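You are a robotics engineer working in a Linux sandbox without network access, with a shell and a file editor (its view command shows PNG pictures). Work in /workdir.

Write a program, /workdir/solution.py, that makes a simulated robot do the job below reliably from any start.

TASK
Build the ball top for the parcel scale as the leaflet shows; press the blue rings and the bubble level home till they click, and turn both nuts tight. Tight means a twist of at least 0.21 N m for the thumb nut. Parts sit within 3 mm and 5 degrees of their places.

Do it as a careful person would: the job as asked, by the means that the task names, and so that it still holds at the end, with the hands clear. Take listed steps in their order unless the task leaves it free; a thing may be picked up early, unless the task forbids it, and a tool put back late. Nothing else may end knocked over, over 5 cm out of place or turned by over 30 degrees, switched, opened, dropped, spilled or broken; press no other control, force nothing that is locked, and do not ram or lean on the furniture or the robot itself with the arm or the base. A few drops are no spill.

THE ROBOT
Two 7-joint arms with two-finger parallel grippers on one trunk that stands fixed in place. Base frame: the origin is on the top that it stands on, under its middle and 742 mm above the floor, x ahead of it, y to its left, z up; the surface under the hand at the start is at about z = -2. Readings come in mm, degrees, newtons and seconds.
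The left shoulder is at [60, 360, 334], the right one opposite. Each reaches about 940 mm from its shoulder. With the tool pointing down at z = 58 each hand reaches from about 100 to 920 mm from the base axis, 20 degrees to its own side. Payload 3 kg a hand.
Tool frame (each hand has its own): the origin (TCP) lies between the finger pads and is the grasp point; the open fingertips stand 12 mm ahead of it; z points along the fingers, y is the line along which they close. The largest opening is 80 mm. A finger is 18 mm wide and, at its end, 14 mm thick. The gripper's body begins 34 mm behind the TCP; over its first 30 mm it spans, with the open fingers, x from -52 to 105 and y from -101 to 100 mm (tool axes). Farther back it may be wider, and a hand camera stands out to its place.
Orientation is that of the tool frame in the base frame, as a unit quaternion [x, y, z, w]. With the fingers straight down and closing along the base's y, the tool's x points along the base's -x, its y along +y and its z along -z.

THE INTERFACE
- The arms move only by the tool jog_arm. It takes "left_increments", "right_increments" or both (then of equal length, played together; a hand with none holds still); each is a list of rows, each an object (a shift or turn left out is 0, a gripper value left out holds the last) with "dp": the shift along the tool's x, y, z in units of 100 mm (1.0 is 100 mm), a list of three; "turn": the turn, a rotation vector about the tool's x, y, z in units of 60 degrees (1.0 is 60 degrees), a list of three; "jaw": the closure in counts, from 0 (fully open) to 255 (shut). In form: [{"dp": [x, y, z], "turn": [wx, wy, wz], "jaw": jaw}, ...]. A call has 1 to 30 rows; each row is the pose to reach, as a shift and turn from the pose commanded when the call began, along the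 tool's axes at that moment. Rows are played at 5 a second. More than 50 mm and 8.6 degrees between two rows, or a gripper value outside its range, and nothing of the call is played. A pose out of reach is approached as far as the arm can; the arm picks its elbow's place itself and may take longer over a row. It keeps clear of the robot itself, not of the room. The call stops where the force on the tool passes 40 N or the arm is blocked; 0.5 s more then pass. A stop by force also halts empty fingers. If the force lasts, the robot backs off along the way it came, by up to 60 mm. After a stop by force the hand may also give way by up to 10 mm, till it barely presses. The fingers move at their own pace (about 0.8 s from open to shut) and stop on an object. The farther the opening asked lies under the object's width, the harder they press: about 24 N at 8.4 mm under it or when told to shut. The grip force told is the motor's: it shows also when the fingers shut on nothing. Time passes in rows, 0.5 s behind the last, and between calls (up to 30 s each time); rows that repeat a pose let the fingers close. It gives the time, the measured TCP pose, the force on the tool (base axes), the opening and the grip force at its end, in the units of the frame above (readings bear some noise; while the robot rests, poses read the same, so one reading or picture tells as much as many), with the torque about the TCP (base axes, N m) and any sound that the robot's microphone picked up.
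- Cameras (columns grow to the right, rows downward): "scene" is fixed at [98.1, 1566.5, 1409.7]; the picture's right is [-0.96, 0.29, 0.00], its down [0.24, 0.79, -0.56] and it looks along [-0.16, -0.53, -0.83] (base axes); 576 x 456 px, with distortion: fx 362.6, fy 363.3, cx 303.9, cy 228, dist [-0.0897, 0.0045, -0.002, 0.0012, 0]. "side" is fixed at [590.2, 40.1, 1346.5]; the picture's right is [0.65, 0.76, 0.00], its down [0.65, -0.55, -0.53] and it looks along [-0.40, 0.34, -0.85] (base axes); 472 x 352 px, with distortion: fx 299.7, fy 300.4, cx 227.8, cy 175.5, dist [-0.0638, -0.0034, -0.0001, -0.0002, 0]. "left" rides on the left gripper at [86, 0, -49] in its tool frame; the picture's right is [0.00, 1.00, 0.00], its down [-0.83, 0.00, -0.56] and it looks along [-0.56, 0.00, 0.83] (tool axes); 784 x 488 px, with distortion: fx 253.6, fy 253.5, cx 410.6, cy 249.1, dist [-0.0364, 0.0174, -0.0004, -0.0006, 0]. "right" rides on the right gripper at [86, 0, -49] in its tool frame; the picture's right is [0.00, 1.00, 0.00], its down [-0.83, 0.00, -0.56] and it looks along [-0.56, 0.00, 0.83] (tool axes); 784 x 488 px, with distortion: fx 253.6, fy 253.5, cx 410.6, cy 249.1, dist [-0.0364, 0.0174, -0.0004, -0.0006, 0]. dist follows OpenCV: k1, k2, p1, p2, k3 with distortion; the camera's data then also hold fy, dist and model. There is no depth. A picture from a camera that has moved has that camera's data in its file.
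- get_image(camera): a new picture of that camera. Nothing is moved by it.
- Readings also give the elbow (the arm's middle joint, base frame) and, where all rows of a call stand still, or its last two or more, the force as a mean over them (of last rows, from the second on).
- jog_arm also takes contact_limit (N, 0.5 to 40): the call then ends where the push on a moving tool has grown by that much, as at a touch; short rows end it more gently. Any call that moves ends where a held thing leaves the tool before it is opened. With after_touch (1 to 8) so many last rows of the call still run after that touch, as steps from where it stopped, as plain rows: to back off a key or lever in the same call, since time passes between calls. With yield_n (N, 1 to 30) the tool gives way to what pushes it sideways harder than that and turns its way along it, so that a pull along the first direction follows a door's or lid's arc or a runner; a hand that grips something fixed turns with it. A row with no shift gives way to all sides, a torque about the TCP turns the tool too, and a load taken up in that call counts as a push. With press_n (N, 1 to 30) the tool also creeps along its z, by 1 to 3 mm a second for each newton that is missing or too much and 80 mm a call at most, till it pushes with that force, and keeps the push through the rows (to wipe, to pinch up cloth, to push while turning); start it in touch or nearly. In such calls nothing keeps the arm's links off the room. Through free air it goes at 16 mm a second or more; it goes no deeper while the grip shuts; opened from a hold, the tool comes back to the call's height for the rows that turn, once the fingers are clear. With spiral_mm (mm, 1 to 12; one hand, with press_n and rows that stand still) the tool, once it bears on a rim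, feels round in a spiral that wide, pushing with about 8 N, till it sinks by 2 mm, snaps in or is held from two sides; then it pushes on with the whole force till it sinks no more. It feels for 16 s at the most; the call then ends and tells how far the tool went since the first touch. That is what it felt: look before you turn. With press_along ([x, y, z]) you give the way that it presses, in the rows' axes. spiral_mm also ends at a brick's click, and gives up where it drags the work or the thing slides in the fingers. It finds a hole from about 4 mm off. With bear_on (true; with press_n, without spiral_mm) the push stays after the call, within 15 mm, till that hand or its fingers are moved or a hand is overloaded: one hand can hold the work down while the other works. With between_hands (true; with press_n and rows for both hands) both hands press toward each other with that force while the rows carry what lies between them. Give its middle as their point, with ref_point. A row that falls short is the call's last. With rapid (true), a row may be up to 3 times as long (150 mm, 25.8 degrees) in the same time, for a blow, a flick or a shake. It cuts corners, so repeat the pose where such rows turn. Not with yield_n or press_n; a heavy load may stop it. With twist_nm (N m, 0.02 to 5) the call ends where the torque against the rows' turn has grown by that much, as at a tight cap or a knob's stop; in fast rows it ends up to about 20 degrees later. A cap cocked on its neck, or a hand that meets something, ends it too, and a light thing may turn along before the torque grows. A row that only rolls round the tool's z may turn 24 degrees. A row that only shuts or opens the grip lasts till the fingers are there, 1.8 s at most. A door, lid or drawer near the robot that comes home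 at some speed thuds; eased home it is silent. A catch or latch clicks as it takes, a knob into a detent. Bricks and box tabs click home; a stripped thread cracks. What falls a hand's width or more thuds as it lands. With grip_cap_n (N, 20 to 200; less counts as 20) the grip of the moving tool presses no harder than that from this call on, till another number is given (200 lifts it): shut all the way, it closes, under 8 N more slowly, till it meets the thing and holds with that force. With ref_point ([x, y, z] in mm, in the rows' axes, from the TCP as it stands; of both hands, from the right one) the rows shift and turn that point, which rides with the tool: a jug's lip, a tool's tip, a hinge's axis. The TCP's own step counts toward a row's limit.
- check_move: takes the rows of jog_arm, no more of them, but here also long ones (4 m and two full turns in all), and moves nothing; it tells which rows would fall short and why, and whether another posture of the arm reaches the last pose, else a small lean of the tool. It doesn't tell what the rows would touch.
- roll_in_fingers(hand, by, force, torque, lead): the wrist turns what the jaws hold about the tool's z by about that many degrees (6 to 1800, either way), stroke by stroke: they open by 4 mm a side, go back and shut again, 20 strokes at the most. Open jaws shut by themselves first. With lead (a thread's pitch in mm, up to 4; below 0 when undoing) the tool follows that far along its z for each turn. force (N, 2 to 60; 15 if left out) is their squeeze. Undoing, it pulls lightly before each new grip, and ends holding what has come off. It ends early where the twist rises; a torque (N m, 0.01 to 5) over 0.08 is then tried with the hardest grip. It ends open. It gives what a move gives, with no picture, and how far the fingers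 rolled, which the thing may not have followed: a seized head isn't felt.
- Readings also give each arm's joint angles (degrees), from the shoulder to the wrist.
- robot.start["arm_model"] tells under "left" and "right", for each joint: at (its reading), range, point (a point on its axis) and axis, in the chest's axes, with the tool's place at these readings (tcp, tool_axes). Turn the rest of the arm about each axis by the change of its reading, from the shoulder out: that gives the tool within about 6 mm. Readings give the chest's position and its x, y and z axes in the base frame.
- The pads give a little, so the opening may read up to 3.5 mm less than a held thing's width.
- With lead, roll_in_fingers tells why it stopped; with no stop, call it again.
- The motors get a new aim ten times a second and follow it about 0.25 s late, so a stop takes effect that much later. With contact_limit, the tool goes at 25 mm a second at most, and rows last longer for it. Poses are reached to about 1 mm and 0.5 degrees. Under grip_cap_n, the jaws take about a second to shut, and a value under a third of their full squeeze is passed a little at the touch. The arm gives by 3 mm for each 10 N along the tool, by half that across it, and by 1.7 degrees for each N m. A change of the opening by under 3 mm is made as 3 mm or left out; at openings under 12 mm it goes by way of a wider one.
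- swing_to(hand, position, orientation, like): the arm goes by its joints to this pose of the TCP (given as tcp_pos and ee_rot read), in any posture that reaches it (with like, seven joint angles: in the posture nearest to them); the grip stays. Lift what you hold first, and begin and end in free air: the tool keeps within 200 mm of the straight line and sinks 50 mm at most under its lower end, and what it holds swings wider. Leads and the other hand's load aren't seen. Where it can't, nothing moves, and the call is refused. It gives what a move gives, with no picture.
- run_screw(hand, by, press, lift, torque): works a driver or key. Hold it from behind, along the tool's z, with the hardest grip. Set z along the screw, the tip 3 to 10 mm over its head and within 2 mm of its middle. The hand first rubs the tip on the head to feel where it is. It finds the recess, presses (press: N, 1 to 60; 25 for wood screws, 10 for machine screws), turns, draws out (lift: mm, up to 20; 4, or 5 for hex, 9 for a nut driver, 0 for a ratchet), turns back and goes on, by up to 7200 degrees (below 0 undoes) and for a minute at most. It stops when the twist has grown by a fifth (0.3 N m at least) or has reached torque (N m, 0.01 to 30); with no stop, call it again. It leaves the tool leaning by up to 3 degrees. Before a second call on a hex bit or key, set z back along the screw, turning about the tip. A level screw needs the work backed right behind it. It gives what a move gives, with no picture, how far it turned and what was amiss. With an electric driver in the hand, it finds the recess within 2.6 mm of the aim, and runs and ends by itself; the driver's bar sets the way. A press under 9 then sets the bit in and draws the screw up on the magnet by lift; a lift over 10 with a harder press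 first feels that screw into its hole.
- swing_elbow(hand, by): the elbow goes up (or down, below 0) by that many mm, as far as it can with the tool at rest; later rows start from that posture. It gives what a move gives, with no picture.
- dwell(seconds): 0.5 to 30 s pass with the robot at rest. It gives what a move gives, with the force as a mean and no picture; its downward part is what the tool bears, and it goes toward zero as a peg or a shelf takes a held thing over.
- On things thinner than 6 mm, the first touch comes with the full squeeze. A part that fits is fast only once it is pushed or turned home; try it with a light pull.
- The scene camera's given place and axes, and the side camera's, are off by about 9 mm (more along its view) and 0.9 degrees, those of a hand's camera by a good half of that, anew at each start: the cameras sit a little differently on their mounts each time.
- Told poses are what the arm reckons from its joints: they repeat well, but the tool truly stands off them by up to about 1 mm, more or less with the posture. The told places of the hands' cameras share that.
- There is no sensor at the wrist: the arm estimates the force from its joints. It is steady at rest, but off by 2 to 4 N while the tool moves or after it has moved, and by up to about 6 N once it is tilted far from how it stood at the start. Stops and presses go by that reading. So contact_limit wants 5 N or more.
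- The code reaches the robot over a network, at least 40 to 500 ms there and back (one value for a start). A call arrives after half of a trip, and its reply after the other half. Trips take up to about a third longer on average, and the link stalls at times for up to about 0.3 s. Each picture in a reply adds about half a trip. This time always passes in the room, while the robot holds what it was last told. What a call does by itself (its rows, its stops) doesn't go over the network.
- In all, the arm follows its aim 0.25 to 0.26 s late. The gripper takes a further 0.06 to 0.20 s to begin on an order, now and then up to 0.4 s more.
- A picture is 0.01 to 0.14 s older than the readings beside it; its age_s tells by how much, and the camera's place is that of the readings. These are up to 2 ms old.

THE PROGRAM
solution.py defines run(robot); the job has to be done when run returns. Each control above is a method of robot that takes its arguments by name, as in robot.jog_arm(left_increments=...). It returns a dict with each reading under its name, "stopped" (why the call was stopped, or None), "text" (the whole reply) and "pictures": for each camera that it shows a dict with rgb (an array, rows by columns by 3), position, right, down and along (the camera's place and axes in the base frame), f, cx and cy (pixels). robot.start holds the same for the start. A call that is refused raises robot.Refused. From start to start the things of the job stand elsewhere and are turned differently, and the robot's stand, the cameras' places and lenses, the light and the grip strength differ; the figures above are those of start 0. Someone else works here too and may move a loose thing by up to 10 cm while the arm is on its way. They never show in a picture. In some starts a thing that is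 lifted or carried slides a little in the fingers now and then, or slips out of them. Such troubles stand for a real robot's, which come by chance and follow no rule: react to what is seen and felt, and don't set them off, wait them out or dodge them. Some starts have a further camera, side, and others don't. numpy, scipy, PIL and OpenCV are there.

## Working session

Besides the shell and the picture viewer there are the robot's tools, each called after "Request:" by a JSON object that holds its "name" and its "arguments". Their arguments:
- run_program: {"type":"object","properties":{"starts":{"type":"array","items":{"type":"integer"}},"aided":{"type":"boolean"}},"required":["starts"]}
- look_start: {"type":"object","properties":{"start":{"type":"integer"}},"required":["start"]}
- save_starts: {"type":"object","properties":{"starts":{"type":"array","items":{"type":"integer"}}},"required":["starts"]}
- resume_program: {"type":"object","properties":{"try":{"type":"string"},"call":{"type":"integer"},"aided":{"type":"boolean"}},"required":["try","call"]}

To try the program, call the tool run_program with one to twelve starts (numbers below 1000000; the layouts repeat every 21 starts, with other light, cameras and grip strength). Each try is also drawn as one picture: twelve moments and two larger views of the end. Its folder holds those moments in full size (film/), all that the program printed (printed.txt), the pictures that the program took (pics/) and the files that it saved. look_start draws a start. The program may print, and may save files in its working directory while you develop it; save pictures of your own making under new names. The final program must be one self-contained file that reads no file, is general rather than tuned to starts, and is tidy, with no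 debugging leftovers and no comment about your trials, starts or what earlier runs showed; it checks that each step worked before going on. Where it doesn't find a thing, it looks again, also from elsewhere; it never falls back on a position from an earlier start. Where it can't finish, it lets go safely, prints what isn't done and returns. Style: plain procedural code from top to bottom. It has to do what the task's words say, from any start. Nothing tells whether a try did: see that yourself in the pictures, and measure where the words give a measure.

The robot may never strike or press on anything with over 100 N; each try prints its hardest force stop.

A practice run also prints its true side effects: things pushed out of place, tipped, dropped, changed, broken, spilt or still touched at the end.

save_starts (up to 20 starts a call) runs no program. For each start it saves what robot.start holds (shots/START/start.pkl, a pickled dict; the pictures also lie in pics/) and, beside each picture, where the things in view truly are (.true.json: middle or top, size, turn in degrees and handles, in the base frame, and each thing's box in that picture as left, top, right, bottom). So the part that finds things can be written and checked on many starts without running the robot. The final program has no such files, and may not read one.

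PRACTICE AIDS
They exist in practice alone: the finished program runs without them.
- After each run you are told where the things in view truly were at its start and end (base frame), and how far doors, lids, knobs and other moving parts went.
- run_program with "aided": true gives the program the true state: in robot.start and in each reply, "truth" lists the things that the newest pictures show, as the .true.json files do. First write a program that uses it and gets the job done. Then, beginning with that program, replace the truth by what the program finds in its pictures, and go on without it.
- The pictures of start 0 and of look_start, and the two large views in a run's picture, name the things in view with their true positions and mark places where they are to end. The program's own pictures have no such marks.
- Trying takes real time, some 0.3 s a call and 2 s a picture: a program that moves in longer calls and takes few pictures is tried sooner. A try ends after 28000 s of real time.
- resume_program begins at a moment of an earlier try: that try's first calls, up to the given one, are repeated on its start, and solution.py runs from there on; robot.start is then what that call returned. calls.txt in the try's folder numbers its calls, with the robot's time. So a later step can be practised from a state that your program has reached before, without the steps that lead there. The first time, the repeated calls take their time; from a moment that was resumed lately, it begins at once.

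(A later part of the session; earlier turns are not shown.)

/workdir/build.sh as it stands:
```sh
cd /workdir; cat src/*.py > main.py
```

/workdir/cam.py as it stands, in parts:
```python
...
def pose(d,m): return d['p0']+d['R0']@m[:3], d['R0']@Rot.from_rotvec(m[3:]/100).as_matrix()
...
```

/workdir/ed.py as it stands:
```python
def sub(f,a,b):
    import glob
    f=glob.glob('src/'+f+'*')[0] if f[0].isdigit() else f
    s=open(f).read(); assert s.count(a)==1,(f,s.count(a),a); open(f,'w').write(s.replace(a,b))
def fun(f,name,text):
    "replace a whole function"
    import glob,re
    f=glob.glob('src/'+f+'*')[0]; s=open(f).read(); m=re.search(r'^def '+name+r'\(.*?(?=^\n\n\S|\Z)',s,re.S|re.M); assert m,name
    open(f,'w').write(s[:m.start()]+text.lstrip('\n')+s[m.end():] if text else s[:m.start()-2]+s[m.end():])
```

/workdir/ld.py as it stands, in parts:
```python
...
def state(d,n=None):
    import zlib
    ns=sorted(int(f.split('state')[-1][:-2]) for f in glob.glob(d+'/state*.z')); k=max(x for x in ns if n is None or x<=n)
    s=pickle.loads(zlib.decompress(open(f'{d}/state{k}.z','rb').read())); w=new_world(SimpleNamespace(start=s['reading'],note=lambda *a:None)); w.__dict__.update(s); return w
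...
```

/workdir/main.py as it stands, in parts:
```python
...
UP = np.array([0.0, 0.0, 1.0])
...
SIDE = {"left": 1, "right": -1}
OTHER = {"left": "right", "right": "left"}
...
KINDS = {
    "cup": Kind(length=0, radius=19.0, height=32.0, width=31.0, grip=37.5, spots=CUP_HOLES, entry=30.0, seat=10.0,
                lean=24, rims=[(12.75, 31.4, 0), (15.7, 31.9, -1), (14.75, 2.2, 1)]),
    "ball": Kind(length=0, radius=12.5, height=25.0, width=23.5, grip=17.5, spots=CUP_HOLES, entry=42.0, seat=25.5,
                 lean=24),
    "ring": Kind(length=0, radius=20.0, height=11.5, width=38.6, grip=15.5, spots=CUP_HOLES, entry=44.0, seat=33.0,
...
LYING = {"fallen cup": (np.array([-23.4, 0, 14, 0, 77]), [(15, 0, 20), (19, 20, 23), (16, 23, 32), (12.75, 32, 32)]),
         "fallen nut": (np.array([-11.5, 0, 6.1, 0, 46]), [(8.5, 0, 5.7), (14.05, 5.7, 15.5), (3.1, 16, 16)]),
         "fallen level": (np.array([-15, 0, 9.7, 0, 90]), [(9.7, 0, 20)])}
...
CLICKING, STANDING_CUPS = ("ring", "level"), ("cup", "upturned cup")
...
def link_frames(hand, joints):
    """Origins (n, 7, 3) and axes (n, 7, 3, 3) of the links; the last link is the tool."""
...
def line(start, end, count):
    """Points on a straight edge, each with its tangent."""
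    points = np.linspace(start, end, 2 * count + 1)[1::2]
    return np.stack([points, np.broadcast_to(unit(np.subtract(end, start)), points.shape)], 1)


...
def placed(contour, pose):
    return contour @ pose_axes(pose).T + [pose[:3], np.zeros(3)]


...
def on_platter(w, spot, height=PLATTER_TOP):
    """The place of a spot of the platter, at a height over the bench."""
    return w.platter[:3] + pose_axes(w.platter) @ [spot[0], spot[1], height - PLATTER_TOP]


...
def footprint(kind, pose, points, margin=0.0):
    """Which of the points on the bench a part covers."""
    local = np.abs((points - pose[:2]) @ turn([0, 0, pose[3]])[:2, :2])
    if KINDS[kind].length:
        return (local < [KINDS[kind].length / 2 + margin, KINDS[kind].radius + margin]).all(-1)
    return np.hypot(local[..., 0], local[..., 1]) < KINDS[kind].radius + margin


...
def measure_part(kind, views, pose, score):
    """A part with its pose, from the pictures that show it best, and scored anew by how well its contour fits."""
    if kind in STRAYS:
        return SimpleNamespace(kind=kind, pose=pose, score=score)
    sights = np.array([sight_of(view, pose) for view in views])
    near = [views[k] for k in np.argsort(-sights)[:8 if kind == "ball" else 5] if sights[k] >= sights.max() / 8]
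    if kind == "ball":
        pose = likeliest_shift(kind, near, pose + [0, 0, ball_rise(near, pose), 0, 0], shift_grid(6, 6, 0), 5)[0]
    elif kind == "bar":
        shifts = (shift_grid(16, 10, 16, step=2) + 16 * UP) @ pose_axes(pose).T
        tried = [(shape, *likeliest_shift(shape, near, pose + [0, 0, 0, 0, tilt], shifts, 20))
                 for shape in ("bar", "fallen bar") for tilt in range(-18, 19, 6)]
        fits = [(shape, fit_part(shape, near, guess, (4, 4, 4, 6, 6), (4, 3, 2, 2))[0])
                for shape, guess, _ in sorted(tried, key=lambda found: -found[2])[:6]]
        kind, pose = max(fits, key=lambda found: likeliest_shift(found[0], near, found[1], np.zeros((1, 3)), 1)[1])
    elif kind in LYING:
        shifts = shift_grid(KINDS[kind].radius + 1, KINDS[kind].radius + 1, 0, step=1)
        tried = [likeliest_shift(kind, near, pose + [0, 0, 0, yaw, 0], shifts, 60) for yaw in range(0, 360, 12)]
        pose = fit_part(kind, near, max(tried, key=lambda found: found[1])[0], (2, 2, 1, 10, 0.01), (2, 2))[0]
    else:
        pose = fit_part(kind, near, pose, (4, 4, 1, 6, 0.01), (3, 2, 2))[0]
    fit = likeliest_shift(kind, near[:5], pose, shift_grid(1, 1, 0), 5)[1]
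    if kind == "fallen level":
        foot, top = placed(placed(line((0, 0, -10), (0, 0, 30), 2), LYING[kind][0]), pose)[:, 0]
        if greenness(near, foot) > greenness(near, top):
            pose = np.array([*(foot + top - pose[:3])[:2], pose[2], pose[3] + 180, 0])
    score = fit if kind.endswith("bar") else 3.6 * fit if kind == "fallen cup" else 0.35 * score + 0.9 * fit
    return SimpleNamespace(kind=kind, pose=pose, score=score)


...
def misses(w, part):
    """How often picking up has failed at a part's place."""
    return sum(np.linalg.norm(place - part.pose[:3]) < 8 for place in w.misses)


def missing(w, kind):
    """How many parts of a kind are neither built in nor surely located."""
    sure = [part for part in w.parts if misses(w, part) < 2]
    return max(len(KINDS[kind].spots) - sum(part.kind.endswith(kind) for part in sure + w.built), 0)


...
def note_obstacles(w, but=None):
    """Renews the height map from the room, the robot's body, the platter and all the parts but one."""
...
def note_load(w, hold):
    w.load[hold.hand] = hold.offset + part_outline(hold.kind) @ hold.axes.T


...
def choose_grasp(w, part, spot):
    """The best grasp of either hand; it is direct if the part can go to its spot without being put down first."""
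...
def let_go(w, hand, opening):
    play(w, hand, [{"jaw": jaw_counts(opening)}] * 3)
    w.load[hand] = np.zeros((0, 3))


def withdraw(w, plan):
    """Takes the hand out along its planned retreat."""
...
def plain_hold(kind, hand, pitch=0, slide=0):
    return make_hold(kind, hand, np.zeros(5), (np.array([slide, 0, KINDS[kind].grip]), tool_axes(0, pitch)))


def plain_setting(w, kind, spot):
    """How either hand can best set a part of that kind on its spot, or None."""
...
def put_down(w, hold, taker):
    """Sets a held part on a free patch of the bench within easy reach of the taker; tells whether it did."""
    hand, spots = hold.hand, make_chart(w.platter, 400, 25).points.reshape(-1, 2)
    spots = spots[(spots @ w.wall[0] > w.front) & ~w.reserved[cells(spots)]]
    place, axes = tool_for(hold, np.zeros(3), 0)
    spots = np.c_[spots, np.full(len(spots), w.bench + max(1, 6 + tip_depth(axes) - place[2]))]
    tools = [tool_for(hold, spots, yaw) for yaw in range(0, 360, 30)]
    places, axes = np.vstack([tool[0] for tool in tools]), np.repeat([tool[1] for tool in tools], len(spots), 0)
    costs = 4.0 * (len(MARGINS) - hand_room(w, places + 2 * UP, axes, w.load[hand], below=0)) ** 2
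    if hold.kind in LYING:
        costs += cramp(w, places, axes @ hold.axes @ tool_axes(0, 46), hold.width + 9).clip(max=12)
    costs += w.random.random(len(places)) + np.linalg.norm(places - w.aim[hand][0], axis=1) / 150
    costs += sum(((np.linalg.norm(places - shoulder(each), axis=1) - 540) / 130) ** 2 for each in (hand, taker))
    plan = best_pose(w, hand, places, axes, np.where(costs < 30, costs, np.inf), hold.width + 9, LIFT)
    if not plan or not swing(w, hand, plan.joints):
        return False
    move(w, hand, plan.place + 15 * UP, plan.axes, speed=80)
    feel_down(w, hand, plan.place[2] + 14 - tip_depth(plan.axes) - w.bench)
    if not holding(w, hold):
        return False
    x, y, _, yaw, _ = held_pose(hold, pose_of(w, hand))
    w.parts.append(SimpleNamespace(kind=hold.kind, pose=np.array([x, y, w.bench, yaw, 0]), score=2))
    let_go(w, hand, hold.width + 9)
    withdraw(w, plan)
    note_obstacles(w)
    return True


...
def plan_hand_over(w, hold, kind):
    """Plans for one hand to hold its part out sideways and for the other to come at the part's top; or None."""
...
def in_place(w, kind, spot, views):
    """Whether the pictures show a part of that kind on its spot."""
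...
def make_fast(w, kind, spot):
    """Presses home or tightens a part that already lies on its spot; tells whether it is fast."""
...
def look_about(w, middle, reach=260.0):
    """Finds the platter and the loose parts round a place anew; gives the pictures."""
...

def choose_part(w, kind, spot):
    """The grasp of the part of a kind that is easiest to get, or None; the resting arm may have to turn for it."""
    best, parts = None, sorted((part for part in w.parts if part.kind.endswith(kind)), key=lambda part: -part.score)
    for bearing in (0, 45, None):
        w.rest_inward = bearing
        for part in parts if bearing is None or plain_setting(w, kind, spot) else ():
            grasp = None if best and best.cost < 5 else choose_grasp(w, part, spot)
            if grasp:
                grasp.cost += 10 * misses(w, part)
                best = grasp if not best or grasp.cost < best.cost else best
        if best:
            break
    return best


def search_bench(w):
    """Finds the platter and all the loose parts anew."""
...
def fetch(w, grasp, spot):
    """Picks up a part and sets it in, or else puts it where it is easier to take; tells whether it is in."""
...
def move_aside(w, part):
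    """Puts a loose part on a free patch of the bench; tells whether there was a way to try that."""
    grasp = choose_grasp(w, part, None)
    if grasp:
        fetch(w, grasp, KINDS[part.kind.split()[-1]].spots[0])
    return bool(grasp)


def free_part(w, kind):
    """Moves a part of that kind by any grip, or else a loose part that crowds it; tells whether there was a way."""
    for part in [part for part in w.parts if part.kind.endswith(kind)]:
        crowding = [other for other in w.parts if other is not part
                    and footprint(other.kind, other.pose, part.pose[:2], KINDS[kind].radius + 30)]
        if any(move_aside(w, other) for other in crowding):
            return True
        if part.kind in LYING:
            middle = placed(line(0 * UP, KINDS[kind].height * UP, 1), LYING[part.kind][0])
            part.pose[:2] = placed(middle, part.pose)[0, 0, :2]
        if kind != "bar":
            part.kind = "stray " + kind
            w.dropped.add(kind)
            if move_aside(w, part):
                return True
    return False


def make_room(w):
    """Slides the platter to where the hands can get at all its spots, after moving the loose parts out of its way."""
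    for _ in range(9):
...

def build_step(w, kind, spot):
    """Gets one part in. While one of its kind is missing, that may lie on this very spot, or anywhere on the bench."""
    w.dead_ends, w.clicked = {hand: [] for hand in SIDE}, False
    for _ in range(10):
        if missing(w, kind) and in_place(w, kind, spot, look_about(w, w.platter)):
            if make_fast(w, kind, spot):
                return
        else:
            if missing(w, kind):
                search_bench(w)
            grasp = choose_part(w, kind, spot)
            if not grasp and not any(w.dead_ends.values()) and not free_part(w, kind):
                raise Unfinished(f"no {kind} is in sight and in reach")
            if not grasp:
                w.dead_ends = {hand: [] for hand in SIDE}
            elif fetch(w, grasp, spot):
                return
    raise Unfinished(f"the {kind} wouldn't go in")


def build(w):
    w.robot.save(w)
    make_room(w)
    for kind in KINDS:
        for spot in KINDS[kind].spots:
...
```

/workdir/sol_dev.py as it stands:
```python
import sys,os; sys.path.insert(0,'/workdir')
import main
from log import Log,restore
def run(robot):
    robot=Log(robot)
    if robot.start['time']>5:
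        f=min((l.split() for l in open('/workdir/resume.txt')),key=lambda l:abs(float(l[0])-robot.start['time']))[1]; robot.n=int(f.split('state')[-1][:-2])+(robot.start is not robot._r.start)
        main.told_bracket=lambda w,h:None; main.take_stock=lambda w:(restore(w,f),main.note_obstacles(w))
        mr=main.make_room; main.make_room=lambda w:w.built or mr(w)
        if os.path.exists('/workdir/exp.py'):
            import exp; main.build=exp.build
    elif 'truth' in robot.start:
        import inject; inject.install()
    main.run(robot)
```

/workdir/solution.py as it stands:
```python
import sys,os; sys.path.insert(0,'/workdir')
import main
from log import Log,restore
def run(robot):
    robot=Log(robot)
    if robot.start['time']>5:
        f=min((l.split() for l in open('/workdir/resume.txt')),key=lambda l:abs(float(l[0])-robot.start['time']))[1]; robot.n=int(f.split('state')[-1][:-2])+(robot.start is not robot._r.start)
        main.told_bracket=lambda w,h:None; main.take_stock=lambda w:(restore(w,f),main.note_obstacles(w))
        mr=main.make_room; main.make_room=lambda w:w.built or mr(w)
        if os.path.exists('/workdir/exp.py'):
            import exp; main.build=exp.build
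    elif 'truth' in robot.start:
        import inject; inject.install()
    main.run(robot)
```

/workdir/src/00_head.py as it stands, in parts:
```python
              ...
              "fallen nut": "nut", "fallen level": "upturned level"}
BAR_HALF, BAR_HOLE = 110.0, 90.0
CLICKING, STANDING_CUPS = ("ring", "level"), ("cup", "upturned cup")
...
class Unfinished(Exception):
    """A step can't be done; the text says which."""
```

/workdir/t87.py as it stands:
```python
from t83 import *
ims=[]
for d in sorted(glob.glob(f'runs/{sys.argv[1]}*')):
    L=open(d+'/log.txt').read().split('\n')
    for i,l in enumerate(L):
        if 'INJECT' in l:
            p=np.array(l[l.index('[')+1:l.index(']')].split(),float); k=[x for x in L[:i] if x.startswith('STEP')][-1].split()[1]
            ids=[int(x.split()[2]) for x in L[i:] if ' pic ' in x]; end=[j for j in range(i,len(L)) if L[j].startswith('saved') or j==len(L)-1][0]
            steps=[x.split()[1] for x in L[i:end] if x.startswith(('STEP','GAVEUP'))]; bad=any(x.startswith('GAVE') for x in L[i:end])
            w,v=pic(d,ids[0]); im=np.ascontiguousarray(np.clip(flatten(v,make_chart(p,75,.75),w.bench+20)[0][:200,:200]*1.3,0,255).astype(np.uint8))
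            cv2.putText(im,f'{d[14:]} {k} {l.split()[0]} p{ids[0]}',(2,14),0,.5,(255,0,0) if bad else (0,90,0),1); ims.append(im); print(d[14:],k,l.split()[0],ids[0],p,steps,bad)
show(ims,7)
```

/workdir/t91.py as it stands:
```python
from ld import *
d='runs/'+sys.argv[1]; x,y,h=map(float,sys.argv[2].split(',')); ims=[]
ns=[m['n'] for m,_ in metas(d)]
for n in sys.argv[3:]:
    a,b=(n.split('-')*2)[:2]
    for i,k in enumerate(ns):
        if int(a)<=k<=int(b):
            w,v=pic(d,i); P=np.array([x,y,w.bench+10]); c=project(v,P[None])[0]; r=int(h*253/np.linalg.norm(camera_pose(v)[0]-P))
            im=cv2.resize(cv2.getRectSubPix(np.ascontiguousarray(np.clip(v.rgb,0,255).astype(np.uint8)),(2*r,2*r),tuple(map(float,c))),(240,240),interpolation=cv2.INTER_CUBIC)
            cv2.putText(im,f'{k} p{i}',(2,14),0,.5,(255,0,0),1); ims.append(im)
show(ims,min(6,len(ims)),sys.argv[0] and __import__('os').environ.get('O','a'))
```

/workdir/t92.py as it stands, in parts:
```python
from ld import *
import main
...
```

```bash
cd /workdir && cat > e3.py <<'E'
from ed import *
sub('60','''    score = fit if kind.endswith("bar") else 3.6 * fit if kind == "fallen cup" else 0.35 * score + 0.9 * fit
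''','''    score = FIT_GAINS[kind] * fit if kind in FIT_GAINS else 0.35 * score + 0.9 * fit
''')
sub('00','BAR_HALF, BAR_HOLE =','''# The shapes that are scored by their contour alone.
FIT_GAINS = {"bar": 1.0, "fallen bar": 1.0, "fallen cup": 3.6, "fallen level": 2.2}
BAR_HALF, BAR_HOLE =''')
fun('90','choose_part','''
def make_stray(w, part):
    """From now on reckons a round part to lie any way up."""
    kind = part.kind.split()[-1]
    if part.kind in LYING:
        middle = placed(line(0 * UP, KINDS[kind].height * UP, 1), LYING[part.kind][0])
        part.pose = np.append(placed(middle, part.pose)[0, 0, :2], part.pose[2:])
    if kind != "bar":
        part.kind = "stray " + kind
        w.dropped.add(kind)


def choose_part(w, kind, spot):
    """The grasp of the part of a kind that is easiest to get, or None; the resting arm may have to turn for it.

    A part that lies on the platter goes first, since it may be in the way.
    """
    best, parts = None, [part for part in w.parts if part.kind.endswith(kind)]
    parts.sort(key=lambda part: (part.pose[2] < w.bench + 20, -part.score))
    for part in parts:
        if part.kind in LYING and misses(w, part) > 1:
            make_stray(w, part)
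    for bearing in (0, 45, None):
        w.rest_inward = bearing
        for part in parts if bearing is None or plain_setting(w, kind, spot) else ():
            grasp = None if best and best.cost < 5 else choose_grasp(w, part, spot)
            if grasp:
                grasp.cost += 12 * misses(w, part) - 22 * (part.pose[2] > w.bench + 20)
                best = grasp if not best or grasp.cost < best.cost else best
        if best:
            break
    return best
''')
fun('90','free_part','''
def free_part(w, kind):
    """Moves a loose part that crowds one of that kind, or else that one by any grip; tells whether there was a way."""
    for part in [part for part in w.parts if part.kind.endswith(kind)]:
        crowding = [other for other in w.parts if other is not part
                    and footprint(other.kind, other.pose, part.pose[:2], KINDS[kind].radius + 30)]
        if any(move_aside(w, other) for other in crowding):
            return True
        make_stray(w, part)
        if move_aside(w, part):
            return True
    return False


def doubt_parts(w, kind):
    """Counts the parts of a kind as missed, so that others are looked for; tells whether any were still trusted."""
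    trusted = [part.pose[:3] for part in w.parts if part.kind.endswith(kind) and misses(w, part) < 2]
    w.misses += 2 * trusted
    return bool(trusted)
''')
fun('90','build_step','''
def build_step(w, kind, spot):
    """Gets one part in. While one of its kind is missing, that may lie on this very spot, or anywhere on the bench."""
    w.dead_ends, w.clicked = {hand: [] for hand in SIDE}, False
    for _ in range(14):
        if missing(w, kind) and in_place(w, kind, spot, look_about(w, w.platter)):
            if make_fast(w, kind, spot):
                return
            if kind in CLICKING:
                askew = np.append(on_platter(w, spot, KINDS[kind].entry), [0, 0])
                w.dropped.add(kind)
                move_aside(w, SimpleNamespace(kind="stray " + kind, pose=askew))
        else:
            if missing(w, kind):
                search_bench(w)
            grasp = choose_part(w, kind, spot)
            if not (grasp or any(w.dead_ends.values()) or free_part(w, kind) or doubt_parts(w, kind)):
                raise Unfinished(f"no {kind} is in sight and in reach")
            if not grasp:
                w.dead_ends = {hand: [] for hand in SIDE}
            elif fetch(w, grasp, spot):
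                return
    raise Unfinished(f"the {kind} wouldn't go in")
''')
E
python e3.py && sh build.sh && python t92.py | grep array; cat > t93.py <<'E'
from ld import *
for d,n in (('050_start2',623),('050_start11',725),('050_start3',515),('049_start135',500),('044_start110',500),('044_start126',500),('049_start134',400)):
  w=state('runs/'+d,n); note_obstacles(w); out=[]
  for giver in SIDE:
   for k in ('upturned level','fallen bar'):
    taker=OTHER[giver]; w.load={h:np.zeros((0,3)) for h in SIDE}
    hold=plain_hold(k,giver,slide=-48*(k=='fallen bar')); note_load(w,hold)
    w.reading=dict(w.reading); w.reading[taker+'_joint angles']=[0,-45,0,105,0,120,0]; w.reading[giver+'_joint angles']=[29,16,5,139,-3,26,-60]
    w.reading[taker+'_tcp_pos']=[274,360*SIDE[taker],672]; t=time.time()
    p=plan_hand_over(w,hold,k.split()[1]); out.append((link_frames(giver,p.offer)[0][0,6].round().tolist(),round(float(p.cost),1),round(time.time()-t)) if p else None)
  print(d,out)
E
python t93.py
```

```text
[(array([240., 324.,  -4., 309.,   0.]), np.float64(1.22)), (array([231., 331.,  -4.,  -0.,   0.]), np.float64(0.7))]
[(array([340., -40.,  -5.,  29.,  -0.]), np.float64(1.21)), (array([335., -40.,  -5.,  -0.,  -0.]), np.float64(0.95))]
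[(array([382., -21.,  -5., 240.,   0.]), np.float64(1.12)), (array([384., -16.,  -5.,   0.,   0.]), np.float64(0.96))]
[(array([314., 619.,  -5., 145.,   0.]), np.float64(0.62)), (array([317., 616.,  -5.,   0.,   0.]), np.float64(1.22))]
050_start2 [([380.0, 100.0, 390.0], 4.4, 0), ([380.0, 100.0, 390.0], 0.6, 0), ([380.0, 100.0, 390.0], 1.4, 0), ([380.0, 100.0, 390.0], 0.7, 0)]
050_start11 [([380.0, 100.0, 390.0], 4.3, 0), ([380.0, 100.0, 390.0], 0.6, 0), ([380.0, 100.0, 390.0], 1.7, 0), ([380.0, 100.0, 390.0], 0.7, 0)]
050_start3 [([440.0, -0.0, 300.0], 1.4, 0), ([440.0, -0.0, 300.0], 0.7, 0), ([440.0, 0.0, 300.0], 1.4, 0), ([440.0, 0.0, 300.0], 0.7, 0)]
049_start135 [([380.0, 100.0, 390.0], 4.3, 0), ([380.0, 100.0, 390.0], 0.6, 0), ([380.0, 100.0, 390.0], 1.7, 0), ([380.0, 100.0, 390.0], 0.7, 0)]
044_start110 [([440.0, -0.0, 300.0], 1.4, 0), ([440.0, -0.0, 300.0], 0.7, 0), ([440.0, 0.0, 300.0], 1.6, 0), ([440.0, 0.0, 300.0], 0.7, 0)]
044_start126 [([440.0, -0.0, 390.0], 2.1, 0), ([440.0, -0.0, 390.0], 0.7, 0), ([440.0, 0.0, 390.0], 2.1, 0), ([440.0, 0.0, 390.0], 0.7, 0)]
049_start134 [([440.0, -0.0, 300.0], 1.6, 0), ([440.0, -0.0, 300.0], 0.7, 0), ([440.0, 0.0, 300.0], 1.6, 0), ([440.0, 0.0, 300.0], 0.7, 0)]
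```

```bash
cd /workdir && python - <<'E'
from ed import *
sub('70','''    let_go(w, hand, hold.width + 9)
    withdraw(w, plan)''','''    w.misses = [place for place in w.misses if np.linalg.norm(place[:2] - [x, y]) > 30]
    let_go(w, hand, hold.width + 9)
    withdraw(w, plan)''')
E
sh build.sh; cp sol_dev.py solution.py
```

```text
(no output)
```

Request:
{"name": "run_program", "arguments": {"starts": [7,10,12,14,15,16], "aided": true}}

```text
start 7: the program ran to its end; ended at 2130 s after 992 calls; force stops 0; side effects: none; picture: runs/051_start7/film.png
truly, at the start (base frame, mm): ball top platter middle [316.0, 138.0, 28.0], turned -84.0 degrees; ball cup middle [302.0, 379.0, 10.0], turned -149.0 degrees; steel ball middle [400.0, -76.0, 7.0], turned -34.0 degrees; ball cup middle [165.0, 219.0, 10.0], turned 13.0 degrees; steel ball middle [160.0, 60.0, 7.0], turned -69.0 degrees; ball cup middle [185.0, 404.0, 10.0], turned -67.0 degrees; steel ball middle [440.0, -146.0, 7.0], turned 17.0 degrees; ball cup middle [370.0, 427.0, 10.0], turned -60.0 degrees; steel ball middle [285.0, -99.0, 7.0], turned 110.0 degrees; ball cup middle [501.0, 405.0, 10.0], turned -4.0 degrees; steel ball middle [575.0, -170.0, 7.0], turned 62.0 degrees; stop bar middle [448.0, 320.0, 7.0], turned -85.0 degrees; retaining ring middle [139.0, 118.0, 0.0], turned -66.0 degrees; retaining ring middle [343.0, -127.0, 0.0], turned -100.0 degrees; retaining ring middle [117.0, -11.0, 0.0], turned 131.0 degrees; retaining ring middle [162.0, -163.0, 0.0], turned 155.0 degrees
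truly, at the end (base frame, mm): ball top platter middle [316.0, 138.0, 28.0], turned -84.0 degrees; ball cup middle [308.0, 138.0, 20.0], turned 34.0 degrees; steel ball middle [256.0, 212.0, 33.0], turned 113.0 degrees; ball cup middle [344.0, 61.0, 20.0], turned -150.0 degrees; steel ball middle [328.0, 220.0, 33.0], turned 116.0 degrees; ball cup middle [256.0, 212.0, 20.0], turned 87.0 degrees; steel ball middle [345.0, 61.0, 33.0], turned 31.0 degrees; ball cup middle [476.0, 85.0, 17.0], turned 146.0 degrees; steel ball middle [285.0, -99.0, 7.0], turned 110.0 degrees; steel ball middle [308.0, 137.0, 33.0], turned 35.0 degrees; stop bar middle [385.0, 146.0, 37.0], turned -84.0 degrees; retaining ring middle [256.0, 212.0, 33.0], turned -153.0 degrees; retaining ring middle [308.0, 138.0, 33.0], turned -124.0 degrees; retaining ring middle [117.0, -11.0, 0.0], turned 131.0 degrees; retaining ring middle [328.0, 220.0, 33.0], turned -138.0 degrees; retaining ring middle [344.0, 61.0, 33.0], turned -52.0 degrees
GAVEUP cup no cup is in sight and in reach 538
The ball top is built.

start 10: the program ran to its end; ended at 1661 s after 814 calls; force stops 0; side effects: none; picture: runs/051_start10/film.png
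truly, at the start (base frame, mm): ball top platter middle [331.0, 309.0, 32.0], turned -96.0 degrees; ball cup middle [453.0, 523.0, 14.0], turned 178.0 degrees; steel ball middle [535.0, 314.0, 11.0], turned 74.0 degrees; ball cup middle [200.0, 292.0, 14.0], turned 1.0 degrees; steel ball middle [376.0, 517.0, 11.0], turned -71.0 degrees; ball cup middle [188.0, 426.0, 14.0], turned 135.0 degrees; steel ball middle [470.0, 111.0, 17.0], turned -83.0 degrees; ball cup middle [196.0, 512.0, 14.0], turned -65.0 degrees; steel ball middle [522.0, 32.0, 11.0], turned -7.0 degrees; ball cup middle [305.0, 510.0, 14.0], turned 159.0 degrees; steel ball middle [337.0, 136.0, 11.0], turned -45.0 degrees; stop bar middle [512.0, 496.0, 11.0], turned -88.0 degrees; retaining ring middle [109.0, 224.0, 4.0], turned -38.0 degrees; retaining ring middle [457.0, -16.0, 4.0], turned 78.0 degrees; retaining ring middle [382.0, -14.0, 4.0], turned 168.0 degrees; retaining ring middle [400.0, 124.0, 4.0], turned -112.0 degrees
truly, at the end (base frame, mm): ball top platter middle [331.0, 309.0, 32.0], turned -96.0 degrees; ball cup middle [359.0, 386.0, 24.0], turned -31.0 degrees; steel ball middle [270.0, 235.0, 37.0], turned -42.0 degrees; ball cup middle [287.0, 394.0, 24.0], turned 35.0 degrees; steel ball middle [323.0, 310.0, 37.0], turned -134.0 degrees; ball cup middle [270.0, 235.0, 24.0], turned 138.0 degrees; steel ball middle [342.0, 227.0, 37.0], turned -151.0 degrees; ball cup middle [323.0, 310.0, 24.0], turned -73.0 degrees; steel ball middle [288.0, 394.0, 37.0], turned 96.0 degrees; ball cup middle [342.0, 227.0, 24.0], turned 33.0 degrees; steel ball middle [360.0, 386.0, 37.0], turned 8.0 degrees; stop bar middle [400.0, 301.0, 41.0], turned -97.0 degrees;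 retaining ring middle [270.0, 235.0, 37.0], turned 22.0 degrees; retaining ring middle [342.0, 227.0, 37.0], turned 91.0 degrees; retaining ring middle [359.0, 386.0, 37.0], turned -89.0 degrees; retaining ring middle [323.0, 310.0, 37.0], turned 64.0 degrees
The ball top is built.

start 12: the program ran to its end; ended at 2180 s after 1175 calls; force stops 0; side effects: none; picture: runs/051_start12/film.png
truly, at the start (base frame, mm): ball top platter middle [392.0, 577.0, 30.0], turned -100.0 degrees; ball cup middle [273.0, 834.0, 12.0], turned -144.0 degrees; steel ball middle [207.0, 723.0, 9.0], turned -119.0 degrees; ball cup middle [383.0, 799.0, 12.0], turned -23.0 degrees; steel ball middle [213.0, 492.0, 9.0], turned -38.0 degrees; ball cup middle [494.0, 888.0, 12.0], turned -116.0 degrees; steel ball middle [595.0, 535.0, 9.0], turned 56.0 degrees; ball cup middle [456.0, 738.0, 12.0], turned 134.0 degrees; steel ball middle [563.0, 473.0, 9.0], turned 99.0 degrees; ball cup middle [181.0, 622.0, 12.0], turned -139.0 degrees; steel ball middle [573.0, 255.0, 9.0], turned -67.0 degrees; stop bar middle [569.0, 741.0, 9.0], turned -94.0 degrees; retaining ring middle [233.0, 326.0, 2.0], turned -122.0 degrees; retaining ring middle [259.0, 620.0, 2.0], turned 34.0 degrees; retaining ring middle [235.0, 416.0, 2.0], turned 23.0 degrees; retaining ring middle [402.0, 292.0, 2.0], turned 48.0 degrees
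truly, at the end (base frame, mm): ball top platter middle [392.0, 577.0, 30.0], turned -101.0 degrees; ball cup middle [384.0, 578.0, 22.0], turned -155.0 degrees; steel ball middle [396.0, 494.0, 35.0], turned 100.0 degrees; ball cup middle [356.0, 665.0, 22.0], turned 4.0 degrees; steel ball middle [427.0, 652.0, 35.0], turned -179.0 degrees; ball cup middle [396.0, 494.0, 22.0], turned 114.0 degrees; steel ball middle [326.0, 507.0, 35.0], turned -86.0 degrees; ball cup middle [426.0, 652.0, 22.0], turned -96.0 degrees; steel ball middle [356.0, 665.0, 35.0], turned 172.0 degrees; ball cup middle [326.0, 507.0, 22.0], turned -125.0 degrees; steel ball middle [384.0, 579.0, 35.0], turned -16.0 degrees; stop bar middle [461.0, 564.0, 39.0], turned -101.0 degrees; retaining ring middle [356.0, 665.0, 35.0], turned 127.0 degrees; retaining ring middle [426.0, 652.0, 35.0], turned 113.0 degrees; retaining ring middle [384.0, 578.0, 35.0], turned 123.0 degrees; retaining ring middle [396.0, 494.0, 35.0], turned -12.0 degrees
GAVEUP ring no ring is in sight and in reach 701
The ball top is built.

start 14: the program ran to its end; ended at 1812 s after 1046 calls; force stops 0; side effects: none; picture: runs/051_start14/film.png
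truly, at the start (base frame, mm): ball top platter middle [338.0, 203.0, 33.0], turned -101.0 degrees; steel ball middle [361.0, 412.0, 12.0], turned -112.0 degrees; ball cup middle [426.0, 466.0, 16.0], turned 160.0 degrees; steel ball middle [433.0, -60.0, 12.0], turned 149.0 degrees; ball cup middle [428.0, 533.0, 16.0], turned 74.0 degrees; steel ball middle [486.0, 224.0, 19.0], turned 160.0 degrees; ball cup middle [478.0, 395.0, 16.0], turned -99.0 degrees; ball cup middle [503.0, 515.0, 16.0], turned 25.0 degrees; steel ball middle [484.0, 167.0, 21.0], turned -24.0 degrees; stop bar middle [554.0, 410.0, 13.0], turned -96.0 degrees; retaining ring middle [217.0, -30.0, 6.0], turned 131.0 degrees; retaining ring middle [204.0, 274.0, 6.0], turned -155.0 degrees; retaining ring middle [320.0, 6.0, 6.0], turned 94.0 degrees; bubble level middle [619.0, 434.0, 10.0], turned -95.0 degrees; thumb nut middle [470.0, -128.0, 8.0], turned 126.0 degrees; ball top leaflet middle [621.0, 114.0, 132.0], turned -105.0 degrees
truly, at the end (base frame, mm): ball top platter middle [338.0, 203.0, 33.0], turned -101.0 degrees; steel ball middle [272.0, 134.0, 38.0], turned -75.0 degrees; ball cup middle [272.0, 135.0, 26.0], turned -124.0 degrees; steel ball middle [330.0, 205.0, 38.0], turned 15.0 degrees; ball cup middle [330.0, 205.0, 26.0], turned 23.0 degrees; steel ball middle [373.0, 278.0, 38.0], turned -159.0 degrees; ball cup middle [342.0, 121.0, 26.0], turned 175.0 degrees; steel ball middle [342.0, 121.0, 38.0], turned 171.0 degrees; steel ball middle [301.0, 292.0, 38.0], turned 83.0 degrees; stop bar middle [406.0, 191.0, 43.0], turned 79.0 degrees; retaining ring middle [342.0, 121.0, 39.0], turned -62.0 degrees; retaining ring middle [372.0, 278.0, 39.0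], turned 90.0 degrees; retaining ring middle [330.0, 205.0, 39.0], turned 13.0 degrees; retaining ring middle [301.0, 292.0, 39.0], turned 123.0 degrees; retaining ring middle [272.0, 135.0, 39.0], turned 104.0 degrees; bubble level middle [276.0, 215.0, 30.0], turned 163.0 degrees
The ball top is built.

start 15: the program ran to its end; ended at 3754 s after 2116 calls; force stops 0; side effects: bt ring3 is still touched; picture: runs/051_start15/film.png
truly, at the start (base frame, mm): ball top platter middle [491.0, 444.0, 27.0], turned -120.0 degrees; ball cup middle [412.0, 698.0, 9.0], turned 72.0 degrees; steel ball middle [694.0, 638.0, 6.0], turned 142.0 degrees; ball cup middle [451.0, 817.0, 9.0], turned -48.0 degrees; steel ball middle [663.0, 360.0, 6.0], turned 151.0 degrees; ball cup middle [647.0, 680.0, 9.0], turned -149.0 degrees; steel ball middle [437.0, 228.0, 6.0], turned 89.0 degrees; ball cup middle [580.0, 689.0, 9.0], turned -32.0 degrees; steel ball middle [476.0, 32.0, 6.0], turned -4.0 degrees; ball cup middle [654.0, 563.0, 9.0], turned 164.0 degrees; steel ball middle [287.0, 228.0, 6.0], turned -25.0 degrees; stop bar middle [727.0, 573.0, 6.0], turned -116.0 degrees; retaining ring middle [308.0, 423.0, -1.0], turned -160.0 degrees; retaining ring middle [209.0, 242.0, -1.0], turned 28.0 degrees; retaining ring middle [384.0, 566.0, -1.0], turned 10.0 degrees; retaining ring middle [611.0, 48.0, -1.0], turned -130.0 degrees
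truly, at the end (base frame, mm): ball top platter middle [491.0, 444.0, 27.0], turned -120.0 degrees; ball cup middle [405.0, 402.0, 19.0], turned 171.0 degrees; steel ball middle [468.0, 365.0, 32.0], turned 81.0 degrees; ball cup middle [549.0, 503.0, 19.0], turned 94.0 degrees; steel ball middle [405.0, 402.0, 32.0], turned 18.0 degrees; ball cup middle [488.0, 540.0, 19.0], turned 103.0 degrees; steel ball middle [549.0, 503.0, 32.0], turned -90.0 degrees; ball cup middle [468.0, 365.0, 19.0], turned -121.0 degrees; steel ball middle [488.0, 540.0, 32.0], turned 14.0 degrees; ball cup middle [485.0, 449.0, 19.0], turned 113.0 degrees; steel ball middle [485.0, 449.0, 32.0], turned -115.0 degrees; stop bar middle [733.0, 570.0, 6.0], turned -113.0 degrees; retaining ring middle [485.0, 449.0, 32.0], turned -171.0 degrees; retaining ring middle [488.0, 540.0, 32.0], turned -142.0 degrees; retaining ring middle [468.0, 365.0, 32.0], turned -44.0 degrees; retaining ring middle [280.0, 365.0, 669.0], turned -151.0 degrees
GAVEUP ring no ring is in sight and in reach 730
GAVEUP level the level wouldn't go in 1025
GAVEUP bar the bar wouldn't go in 2109
The ball top is built.

start 16: the program ran to its end; ended at 2643 s after 1215 calls; force stops 0; side effects: none; picture: runs/051_start16/film.png
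truly, at the start (base frame, mm): ball top platter middle [329.0, 298.0, 26.0], turned -90.0 degrees; ball cup middle [209.0, 483.0, 8.0], turned 95.0 degrees; steel ball middle [416.0, 517.0, 5.0], turned 82.0 degrees; ball cup middle [294.0, 557.0, 8.0], turned -155.0 degrees; steel ball middle [502.0, 205.0, 5.0], turned 96.0 degrees; ball cup middle [201.0, 636.0, 8.0], turned -165.0 degrees; steel ball middle [465.0, 324.0, 11.0], turned -35.0 degrees; ball cup middle [362.0, 565.0, 8.0], turned -104.0 degrees; steel ball middle [314.0, 102.0, 5.0], turned -13.0 degrees; ball cup middle [554.0, 573.0, 8.0], turned 57.0 degrees; steel ball middle [310.0, 51.0, 5.0], turned -6.0 degrees; stop bar middle [459.0, 478.0, 5.0], turned -93.0 degrees; retaining ring middle [117.0, 216.0, -2.0], turned -87.0 degrees; retaining ring middle [257.0, 21.0, -2.0], turned 170.0 degrees; retaining ring middle [114.0, 29.0, -2.0], turned -26.0 degrees; retaining ring middle [409.0, -1.0, -2.0], turned 161.0 degrees
truly, at the end (base frame, mm): ball top platter middle [329.0, 298.0, 26.0], turned -90.0 degrees; steel ball middle [321.0, 298.0, 31.0], turned -161.0 degrees; ball cup middle [349.0, 219.0, 18.0], turned -25.0 degrees; steel ball middle [277.0, 379.0, 31.0], turned 178.0 degrees; ball cup middle [277.0, 219.0, 18.0], turned -165.0 degrees; steel ball middle [465.0, 317.0, 11.0], turned -35.0 degrees; steel ball middle [349.0, 378.0, 31.0], turned 111.0 degrees; steel ball middle [349.0, 219.0, 31.0], turned -80.0 degrees; stop bar middle [400.0, 299.0, 35.0], turned -90.0 degrees; retaining ring middle [117.0, 216.0, -2.0], turned -87.0 degrees; retaining ring middle [349.0, 219.0, 31.0], turned -161.0 degrees; retaining ring middle [277.0, 379.0, 31.0], turned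 84.0 degrees; retaining ring middle [349.0, 379.0, 31.0], turned 33.0 degrees; retaining ring middle [321.0, 298.0, 31.0], turned -61.0 degrees; bubble level middle [266.0, 299.0, 22.0], turned -88.0 degrees; thumb nut middle [142.0, 276.0, 0.0], turned -171.0 degrees
GAVEUP ball the ball wouldn't go in 883
GAVEUP nut there is no way on with the nut 1203
The ball top is built.
```

```bash
cd /workdir; python sm.py 051; python t87.py 051 | cut -c1-150
```

```text
051_start10  SHIFT [0. 0.]|cu SLIP@93 FAIL@93 looka|cus|cu|cu12s|cuR-24s|cu-12|ba|ba|ba12(0.57)|ba|ba-12|ri SLIP@349 FAIL@349 looka|ri|ri|riR|Ur~|ri|ri-12 SHORT@500 SHORT@501 FAIL@503 looka|riR-12|le-12|bas(0.59)|nu SLIP@609 FAIL@609 looka|nu 2180:T0.05 2210:T0.0|Sn~ SLIP@698 FAIL@698 looka|Un~|nu 1700:T0.02 2330:T0.1 2360:T-0.11
10 cup 93 31 [385.3 375.9 144.2] ['cup'] False
10 ring 349 80 [400.1 124.7  93.6] ['ring'] False
10 nut 609 121 [381.  239.1 116.5] ['nut'] False
10 Snut 698 131 [351.    1.6  96.4] ['Unut', 'nut'] False
12 cup 129 38 [313.8 603.  185.3] ['cup'] False
12 cup 170 48 [382.8 798.6 113.4] ['Ucup', 'cup'] False
12 ball 245 59 [402.2 761.   97.5] ['Scup', 'Fcup', 'cup'] False
12 ring 485 109 [391.4 421.  157.5] ['ring'] False
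12 ring 537 119 [232.5 326.3  93.5] ['ring', 'ring'] False
12 Uring 627 137 [576.  291.9 544. ] ['ring'] True
12 level 720 167 [470.4 834.3 101.1] ['Flevel', 'level'] False
12 nut 804 182 [513.3 492.4 115.8] ['nut'] False
12 nut 1028 234 [554.4 482.8 176. ] ['Unut', 'Unut', 'nut'] False
14 cup 114 37 [428.5 420.  118. ] ['cup'] False
14 cup 160 47 [357.3 537.7 117.3] ['cup'] False
14 cup 219 61 [252.1 491.1 120.1] ['cup', 'cup'] False
14 ring 422 105 [320.1   6.3  95.5] ['ring'] False
14 ring 490 119 [326.2 182.5 125.6] ['Uring', 'ring'] False
14 ring 604 142 [301.9 290.3 109.3] ['ring', 'ring', 'Uring', 'ring'] False
14 Uring 777 169 [437.2  -1.3 384.2] ['Uring', 'ring'] False
14 bar 872 179 [553.7 409.9 101.4] ['bar'] False
15 cup 86 31 [549.7 512.5 110.6] ['Fcup', 'cup'] False
15 cup 199 56 [520.  563.5 111.6] ['cup', 'cup'] False
15 ring 391 96 [436.5 554.6  92.6] ['ring'] False
15 ring 527 118 [413.7 397.8 104.9] ['Sring', 'Sring', 'ring'] True
16 cup 160 42 [295.7 399.9 108.4] ['cup', 'cup'] False
16 Fcup 224 58 [403.   96.9  99. ] ['cup', 'cup', 'Fcup', 'cup'] False
16 ring 899 197 [421.8 124.8 200.1] ['ring'] False
16 level 1034 222 [-18.3 509.2  98.1] ['level'] False
7 cup 95 30 [351.3 241.7 141.3] ['cup'] False
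7 cup 151 43 [350.3 121.1 122.5] ['cup', 'cup', 'cup'] False
7 Scup 468 122 [423.  139.8  91. ] ['cup'] True
7 ring 708 180 [138.3 118.9  89.9] ['ring', 'Uring', 'ring'] FalseTraceback (most recent call last):
  File "/workdir/sm.py", line 8, in <module>
    if n=='STEP': m=re.search(r'\] (\w)\w+ ([\d.]+) (\w+) \S+ pitch (\S+)',l); o.append('|'+t[1][:2]+('R' if m[1]=='r' else '')+(m[4] if m[4]!='0' else '')+('~' if m[3]=='False' else ''))
                                                                                                             ~^^^
TypeError: 'NoneType' object is not subscriptable
```

View /workdir/v/a.png

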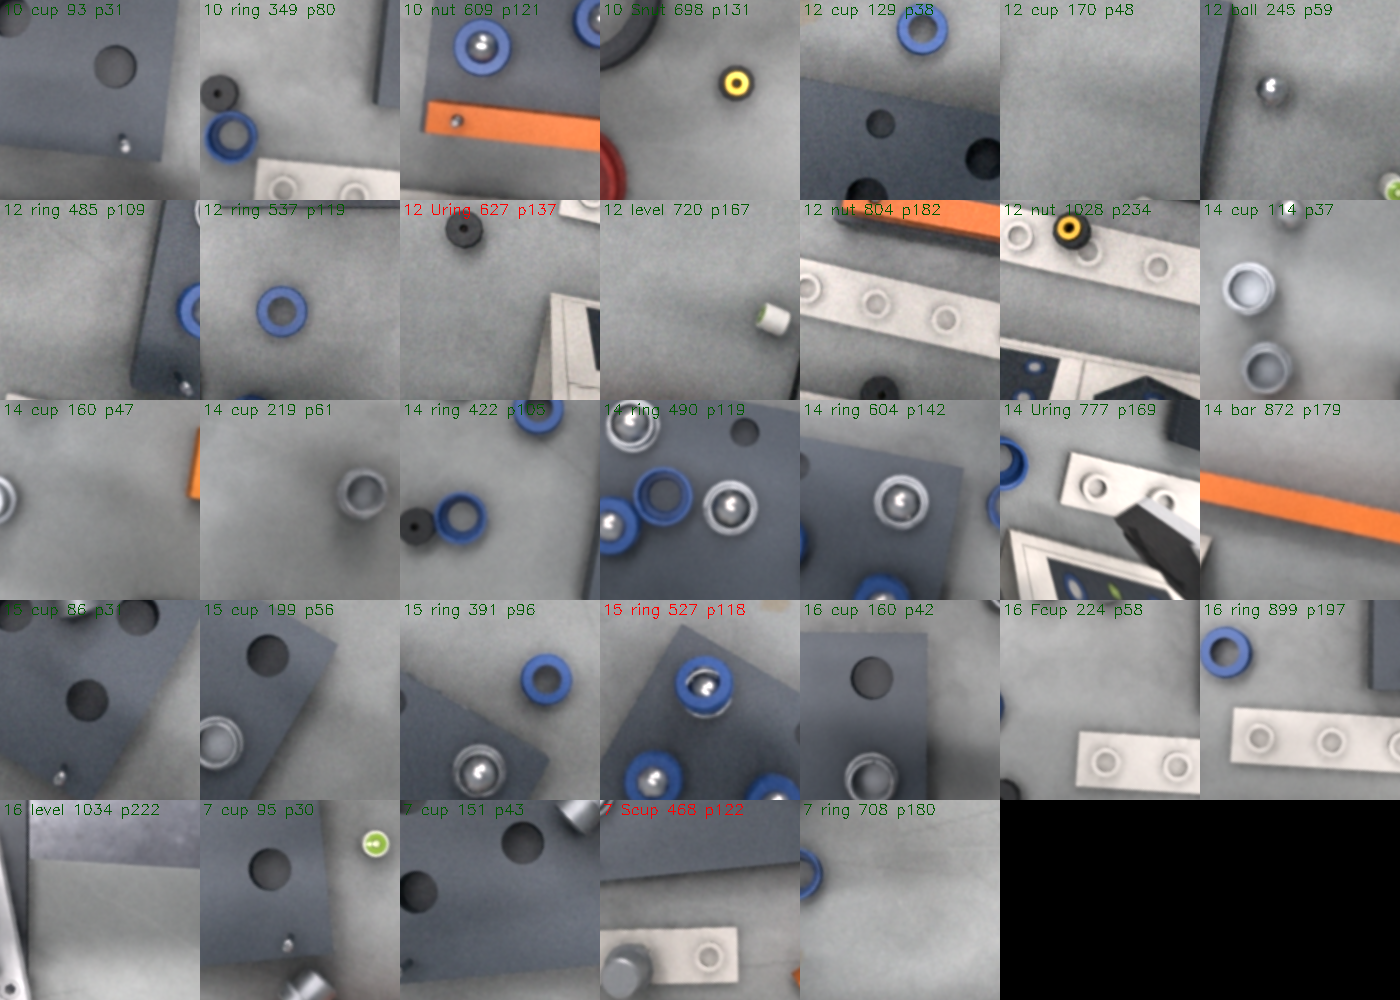

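```bash
cd /workdir && sed -i 's/(\\w)\\w+ (\[\\d.\]+)/(\\w)\\w+ ([-\\d.]+)/' sm.py && python sm.py 051 | tail -5
```

```text
051_start12  SHIFT [0. 0.]|cu|cu|cu THUD@126 SLIP@129 FAIL@129 looka|cu|cu SLIP@170 FAIL@170 looka|Uc~|cu|ba-12~ THUD@242 SLIP@245 FAIL@245 looka|Sc-12~ looka|Fc-24~|cu|ba|ba|ba(0.39) FAIL@375 looka|ba|ba-12|ri|ri|ri SLIP@485 FAIL@485 looka|ri-12|ri-12 SLIP@537 FAIL@537 looka|ri12 held[5 0 1 0 0]sss looka|ri-12|Ur~ THUD@624 SLIP@627 FAIL@627 looka looka(0.0) looke GAVEUP ring no|le SLIP@720 FAIL@720 looka|Fl-33~|les|ba|nu THUD@801 SLIP@804 FAIL@804 looka|nu 300:T0.02 1800:T0.01 2450:T-0.45 2480:T-0.23|nu-12~ FAIL@892 looka|nu-12~ FAIL@914 looka|Sn~ looka looka(0.0) looke|nu-12~ THUD@1025 SLIP@1028 FAIL@1028 looka|Un~|Un~|nu 1510:T0.02 1840:T-0.02 2470:T-0.29 2500:T-0.29
051_start14  SHIFT [0. 0.]|cu FAIL@86 looka|cu THUD@111 SLIP@114 FAIL@114 looka|cu|cu THUD@157 SLIP@160 FAIL@160 looka|cu|cu|cu24 THUD@216 SLIP@219 FAIL@219 looka|cu FAIL@234 looka|cu24s|Uc~|cuR|ba|ba|ba|baR|ba(0.5)|ri SLIP@422 FAIL@422 looka|ri|ri|ri SLIP@490 FAIL@490 looka|Ur~|riR|riR FAIL@550 looka|riR-12 FAIL@574 looka|riR-12 SLIP@604 FAIL@604 looka|riR held[3 0 1 0 0]sss looka|riRsss looka|UrR~|riR|Ur~ SLIP@777|Ur~|ri|le|ba SLIP@872 FAIL@872 looka|ba-1|nu 2310:T-0.37 2340:T-0.25|nu 2090:T-0.19 2120:T-0.16
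051_start15  SHIFT [0. 0.]|cu SLIP@86 FAIL@86 looka|Fc-24~|cu|cu|cu|cu SLIP@172 FAIL@173 looka|cu SLIP@199 FAIL@199 looka|cu looka|cus|cu|ba|ba|ba|ba-12(0.47)|ba-12(0.58)|ri THUD@388 SLIP@391 FAIL@391 looka|ri|ri|ri|ri-12|ri SLIP@527 FAIL@527 looka looka tipsF|Sr~ looka|Sr~ FAIL@600 looka looka(0.0) looke looka(0.0) looke GAVEUP ring no|le FAIL@743 looka|le FAIL@763 looka looka(0.0)|le FAIL@794 looka|le FAIL@814 looka|le FAIL@834 looka|le FAIL@854 looka|le FAIL@874 looka|le FAIL@894 looka|le FAIL@914 looka|le FAIL@934 looka|le FAIL@954 looka|le FAIL@974 looka|le FAIL@994 looka|le FAIL@1014 looka GAVEUP level the|ba FAIL@1037 looka|ba FAIL@1061 looka looka(0.13) looke|ba FAIL@1144 looka looka(0.14) looke|ba FAIL@1230 looka looka(0.14) looke|ba FAIL@1316 looka looka(0.13) looke|ba FAIL@1402 looka looka(0.14) looke|ba FAIL@1491 looka looka(0.13) looke|ba FAIL@1577 looka looka(0.13) looke|ba FAIL@1661 looka looka(0.14) looke|ba FAIL@1747 looka looka(0.14) looke|ba FAIL@1833 looka looka(0.13) looke|ba FAIL@1919 looka looka(0.14) looke|ba FAIL@2008 looka looka(0.14) looke|ba FAIL@2094 looka GAVEUP bar the
051_start16  SHIFT [0. 0.]|cu|cu|cu|cu-12 SLIP@160 FAIL@160 looka|cu-12 FAIL@175 looka|cu-12|Fc-24~ SLIP@224 FAIL@224 looka|cu held[5 0 3 0 0] held[6 0 0 0 0]sss looka|cu FAIL@286 looka|Fc-24~|cu|Sb~ looka|Sb-12~ looka looka(0.0)|ba(0.21) FAIL@416 looka|ba|ba12|ba-12|Sb24~ FAIL@508 looka looka(-0.02)|Sb24~ FAIL@550 looka looka(-0.02)|Sb46~ FAIL@589 looka|Sb46~|Sb46~ FAIL@619 looka|Sb12~|Sb24~|Sb24~ looka|Sb24~ FAIL@683 looka|Sb24~ looka|Sb24~ looka|Sb24~ looka|Sb24~ looka|Sb24~ FAIL@863 looka GAVEUP ball the|ri THUD@896 SLIP@899 FAIL@899 looka|ri|ri12|riR|ri-12|le-12 THUD@1031 SLIP@1034 FAIL@1034 looka|le-12s|bas|nu 2280:T-0.24 2310:T-0.1|nuR-33~ FAIL@1180 looka|Sn~|Sn~|Sn~ GAVEUP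 nut there
051_start7  SHIFT [0. 0.]|cu SLIP@95 FAIL@95 looka|cu|cuR SLIP@151 FAIL@151 looka|cuR-12 FAIL@175 looka|cu12 FAIL@192 looka|cu-12|FcR-24~ SLIP@236 FAIL@238 looka|cu FAIL@255 looka|cu|cu60~|cu|Fc-24~ FAIL@341 looka|Fc-24~ FAIL@376 looka looka(0.16) looke|Sc~ SLIP@468 FAIL@468 looka looka(0.15) looke GAVEUP cup no|ba|ba|ba|ba|ri|ri|ri|riR THUD@705 SLIP@708 FAIL@708 looka|riR held[ 3 0 -1 0 0]sss looka|UrR~|riR|leRs|bas|nu 2020:F0.32 2050:T-0.27(0.52)|nu 2110:T-0.07 2140:T-0.1
```

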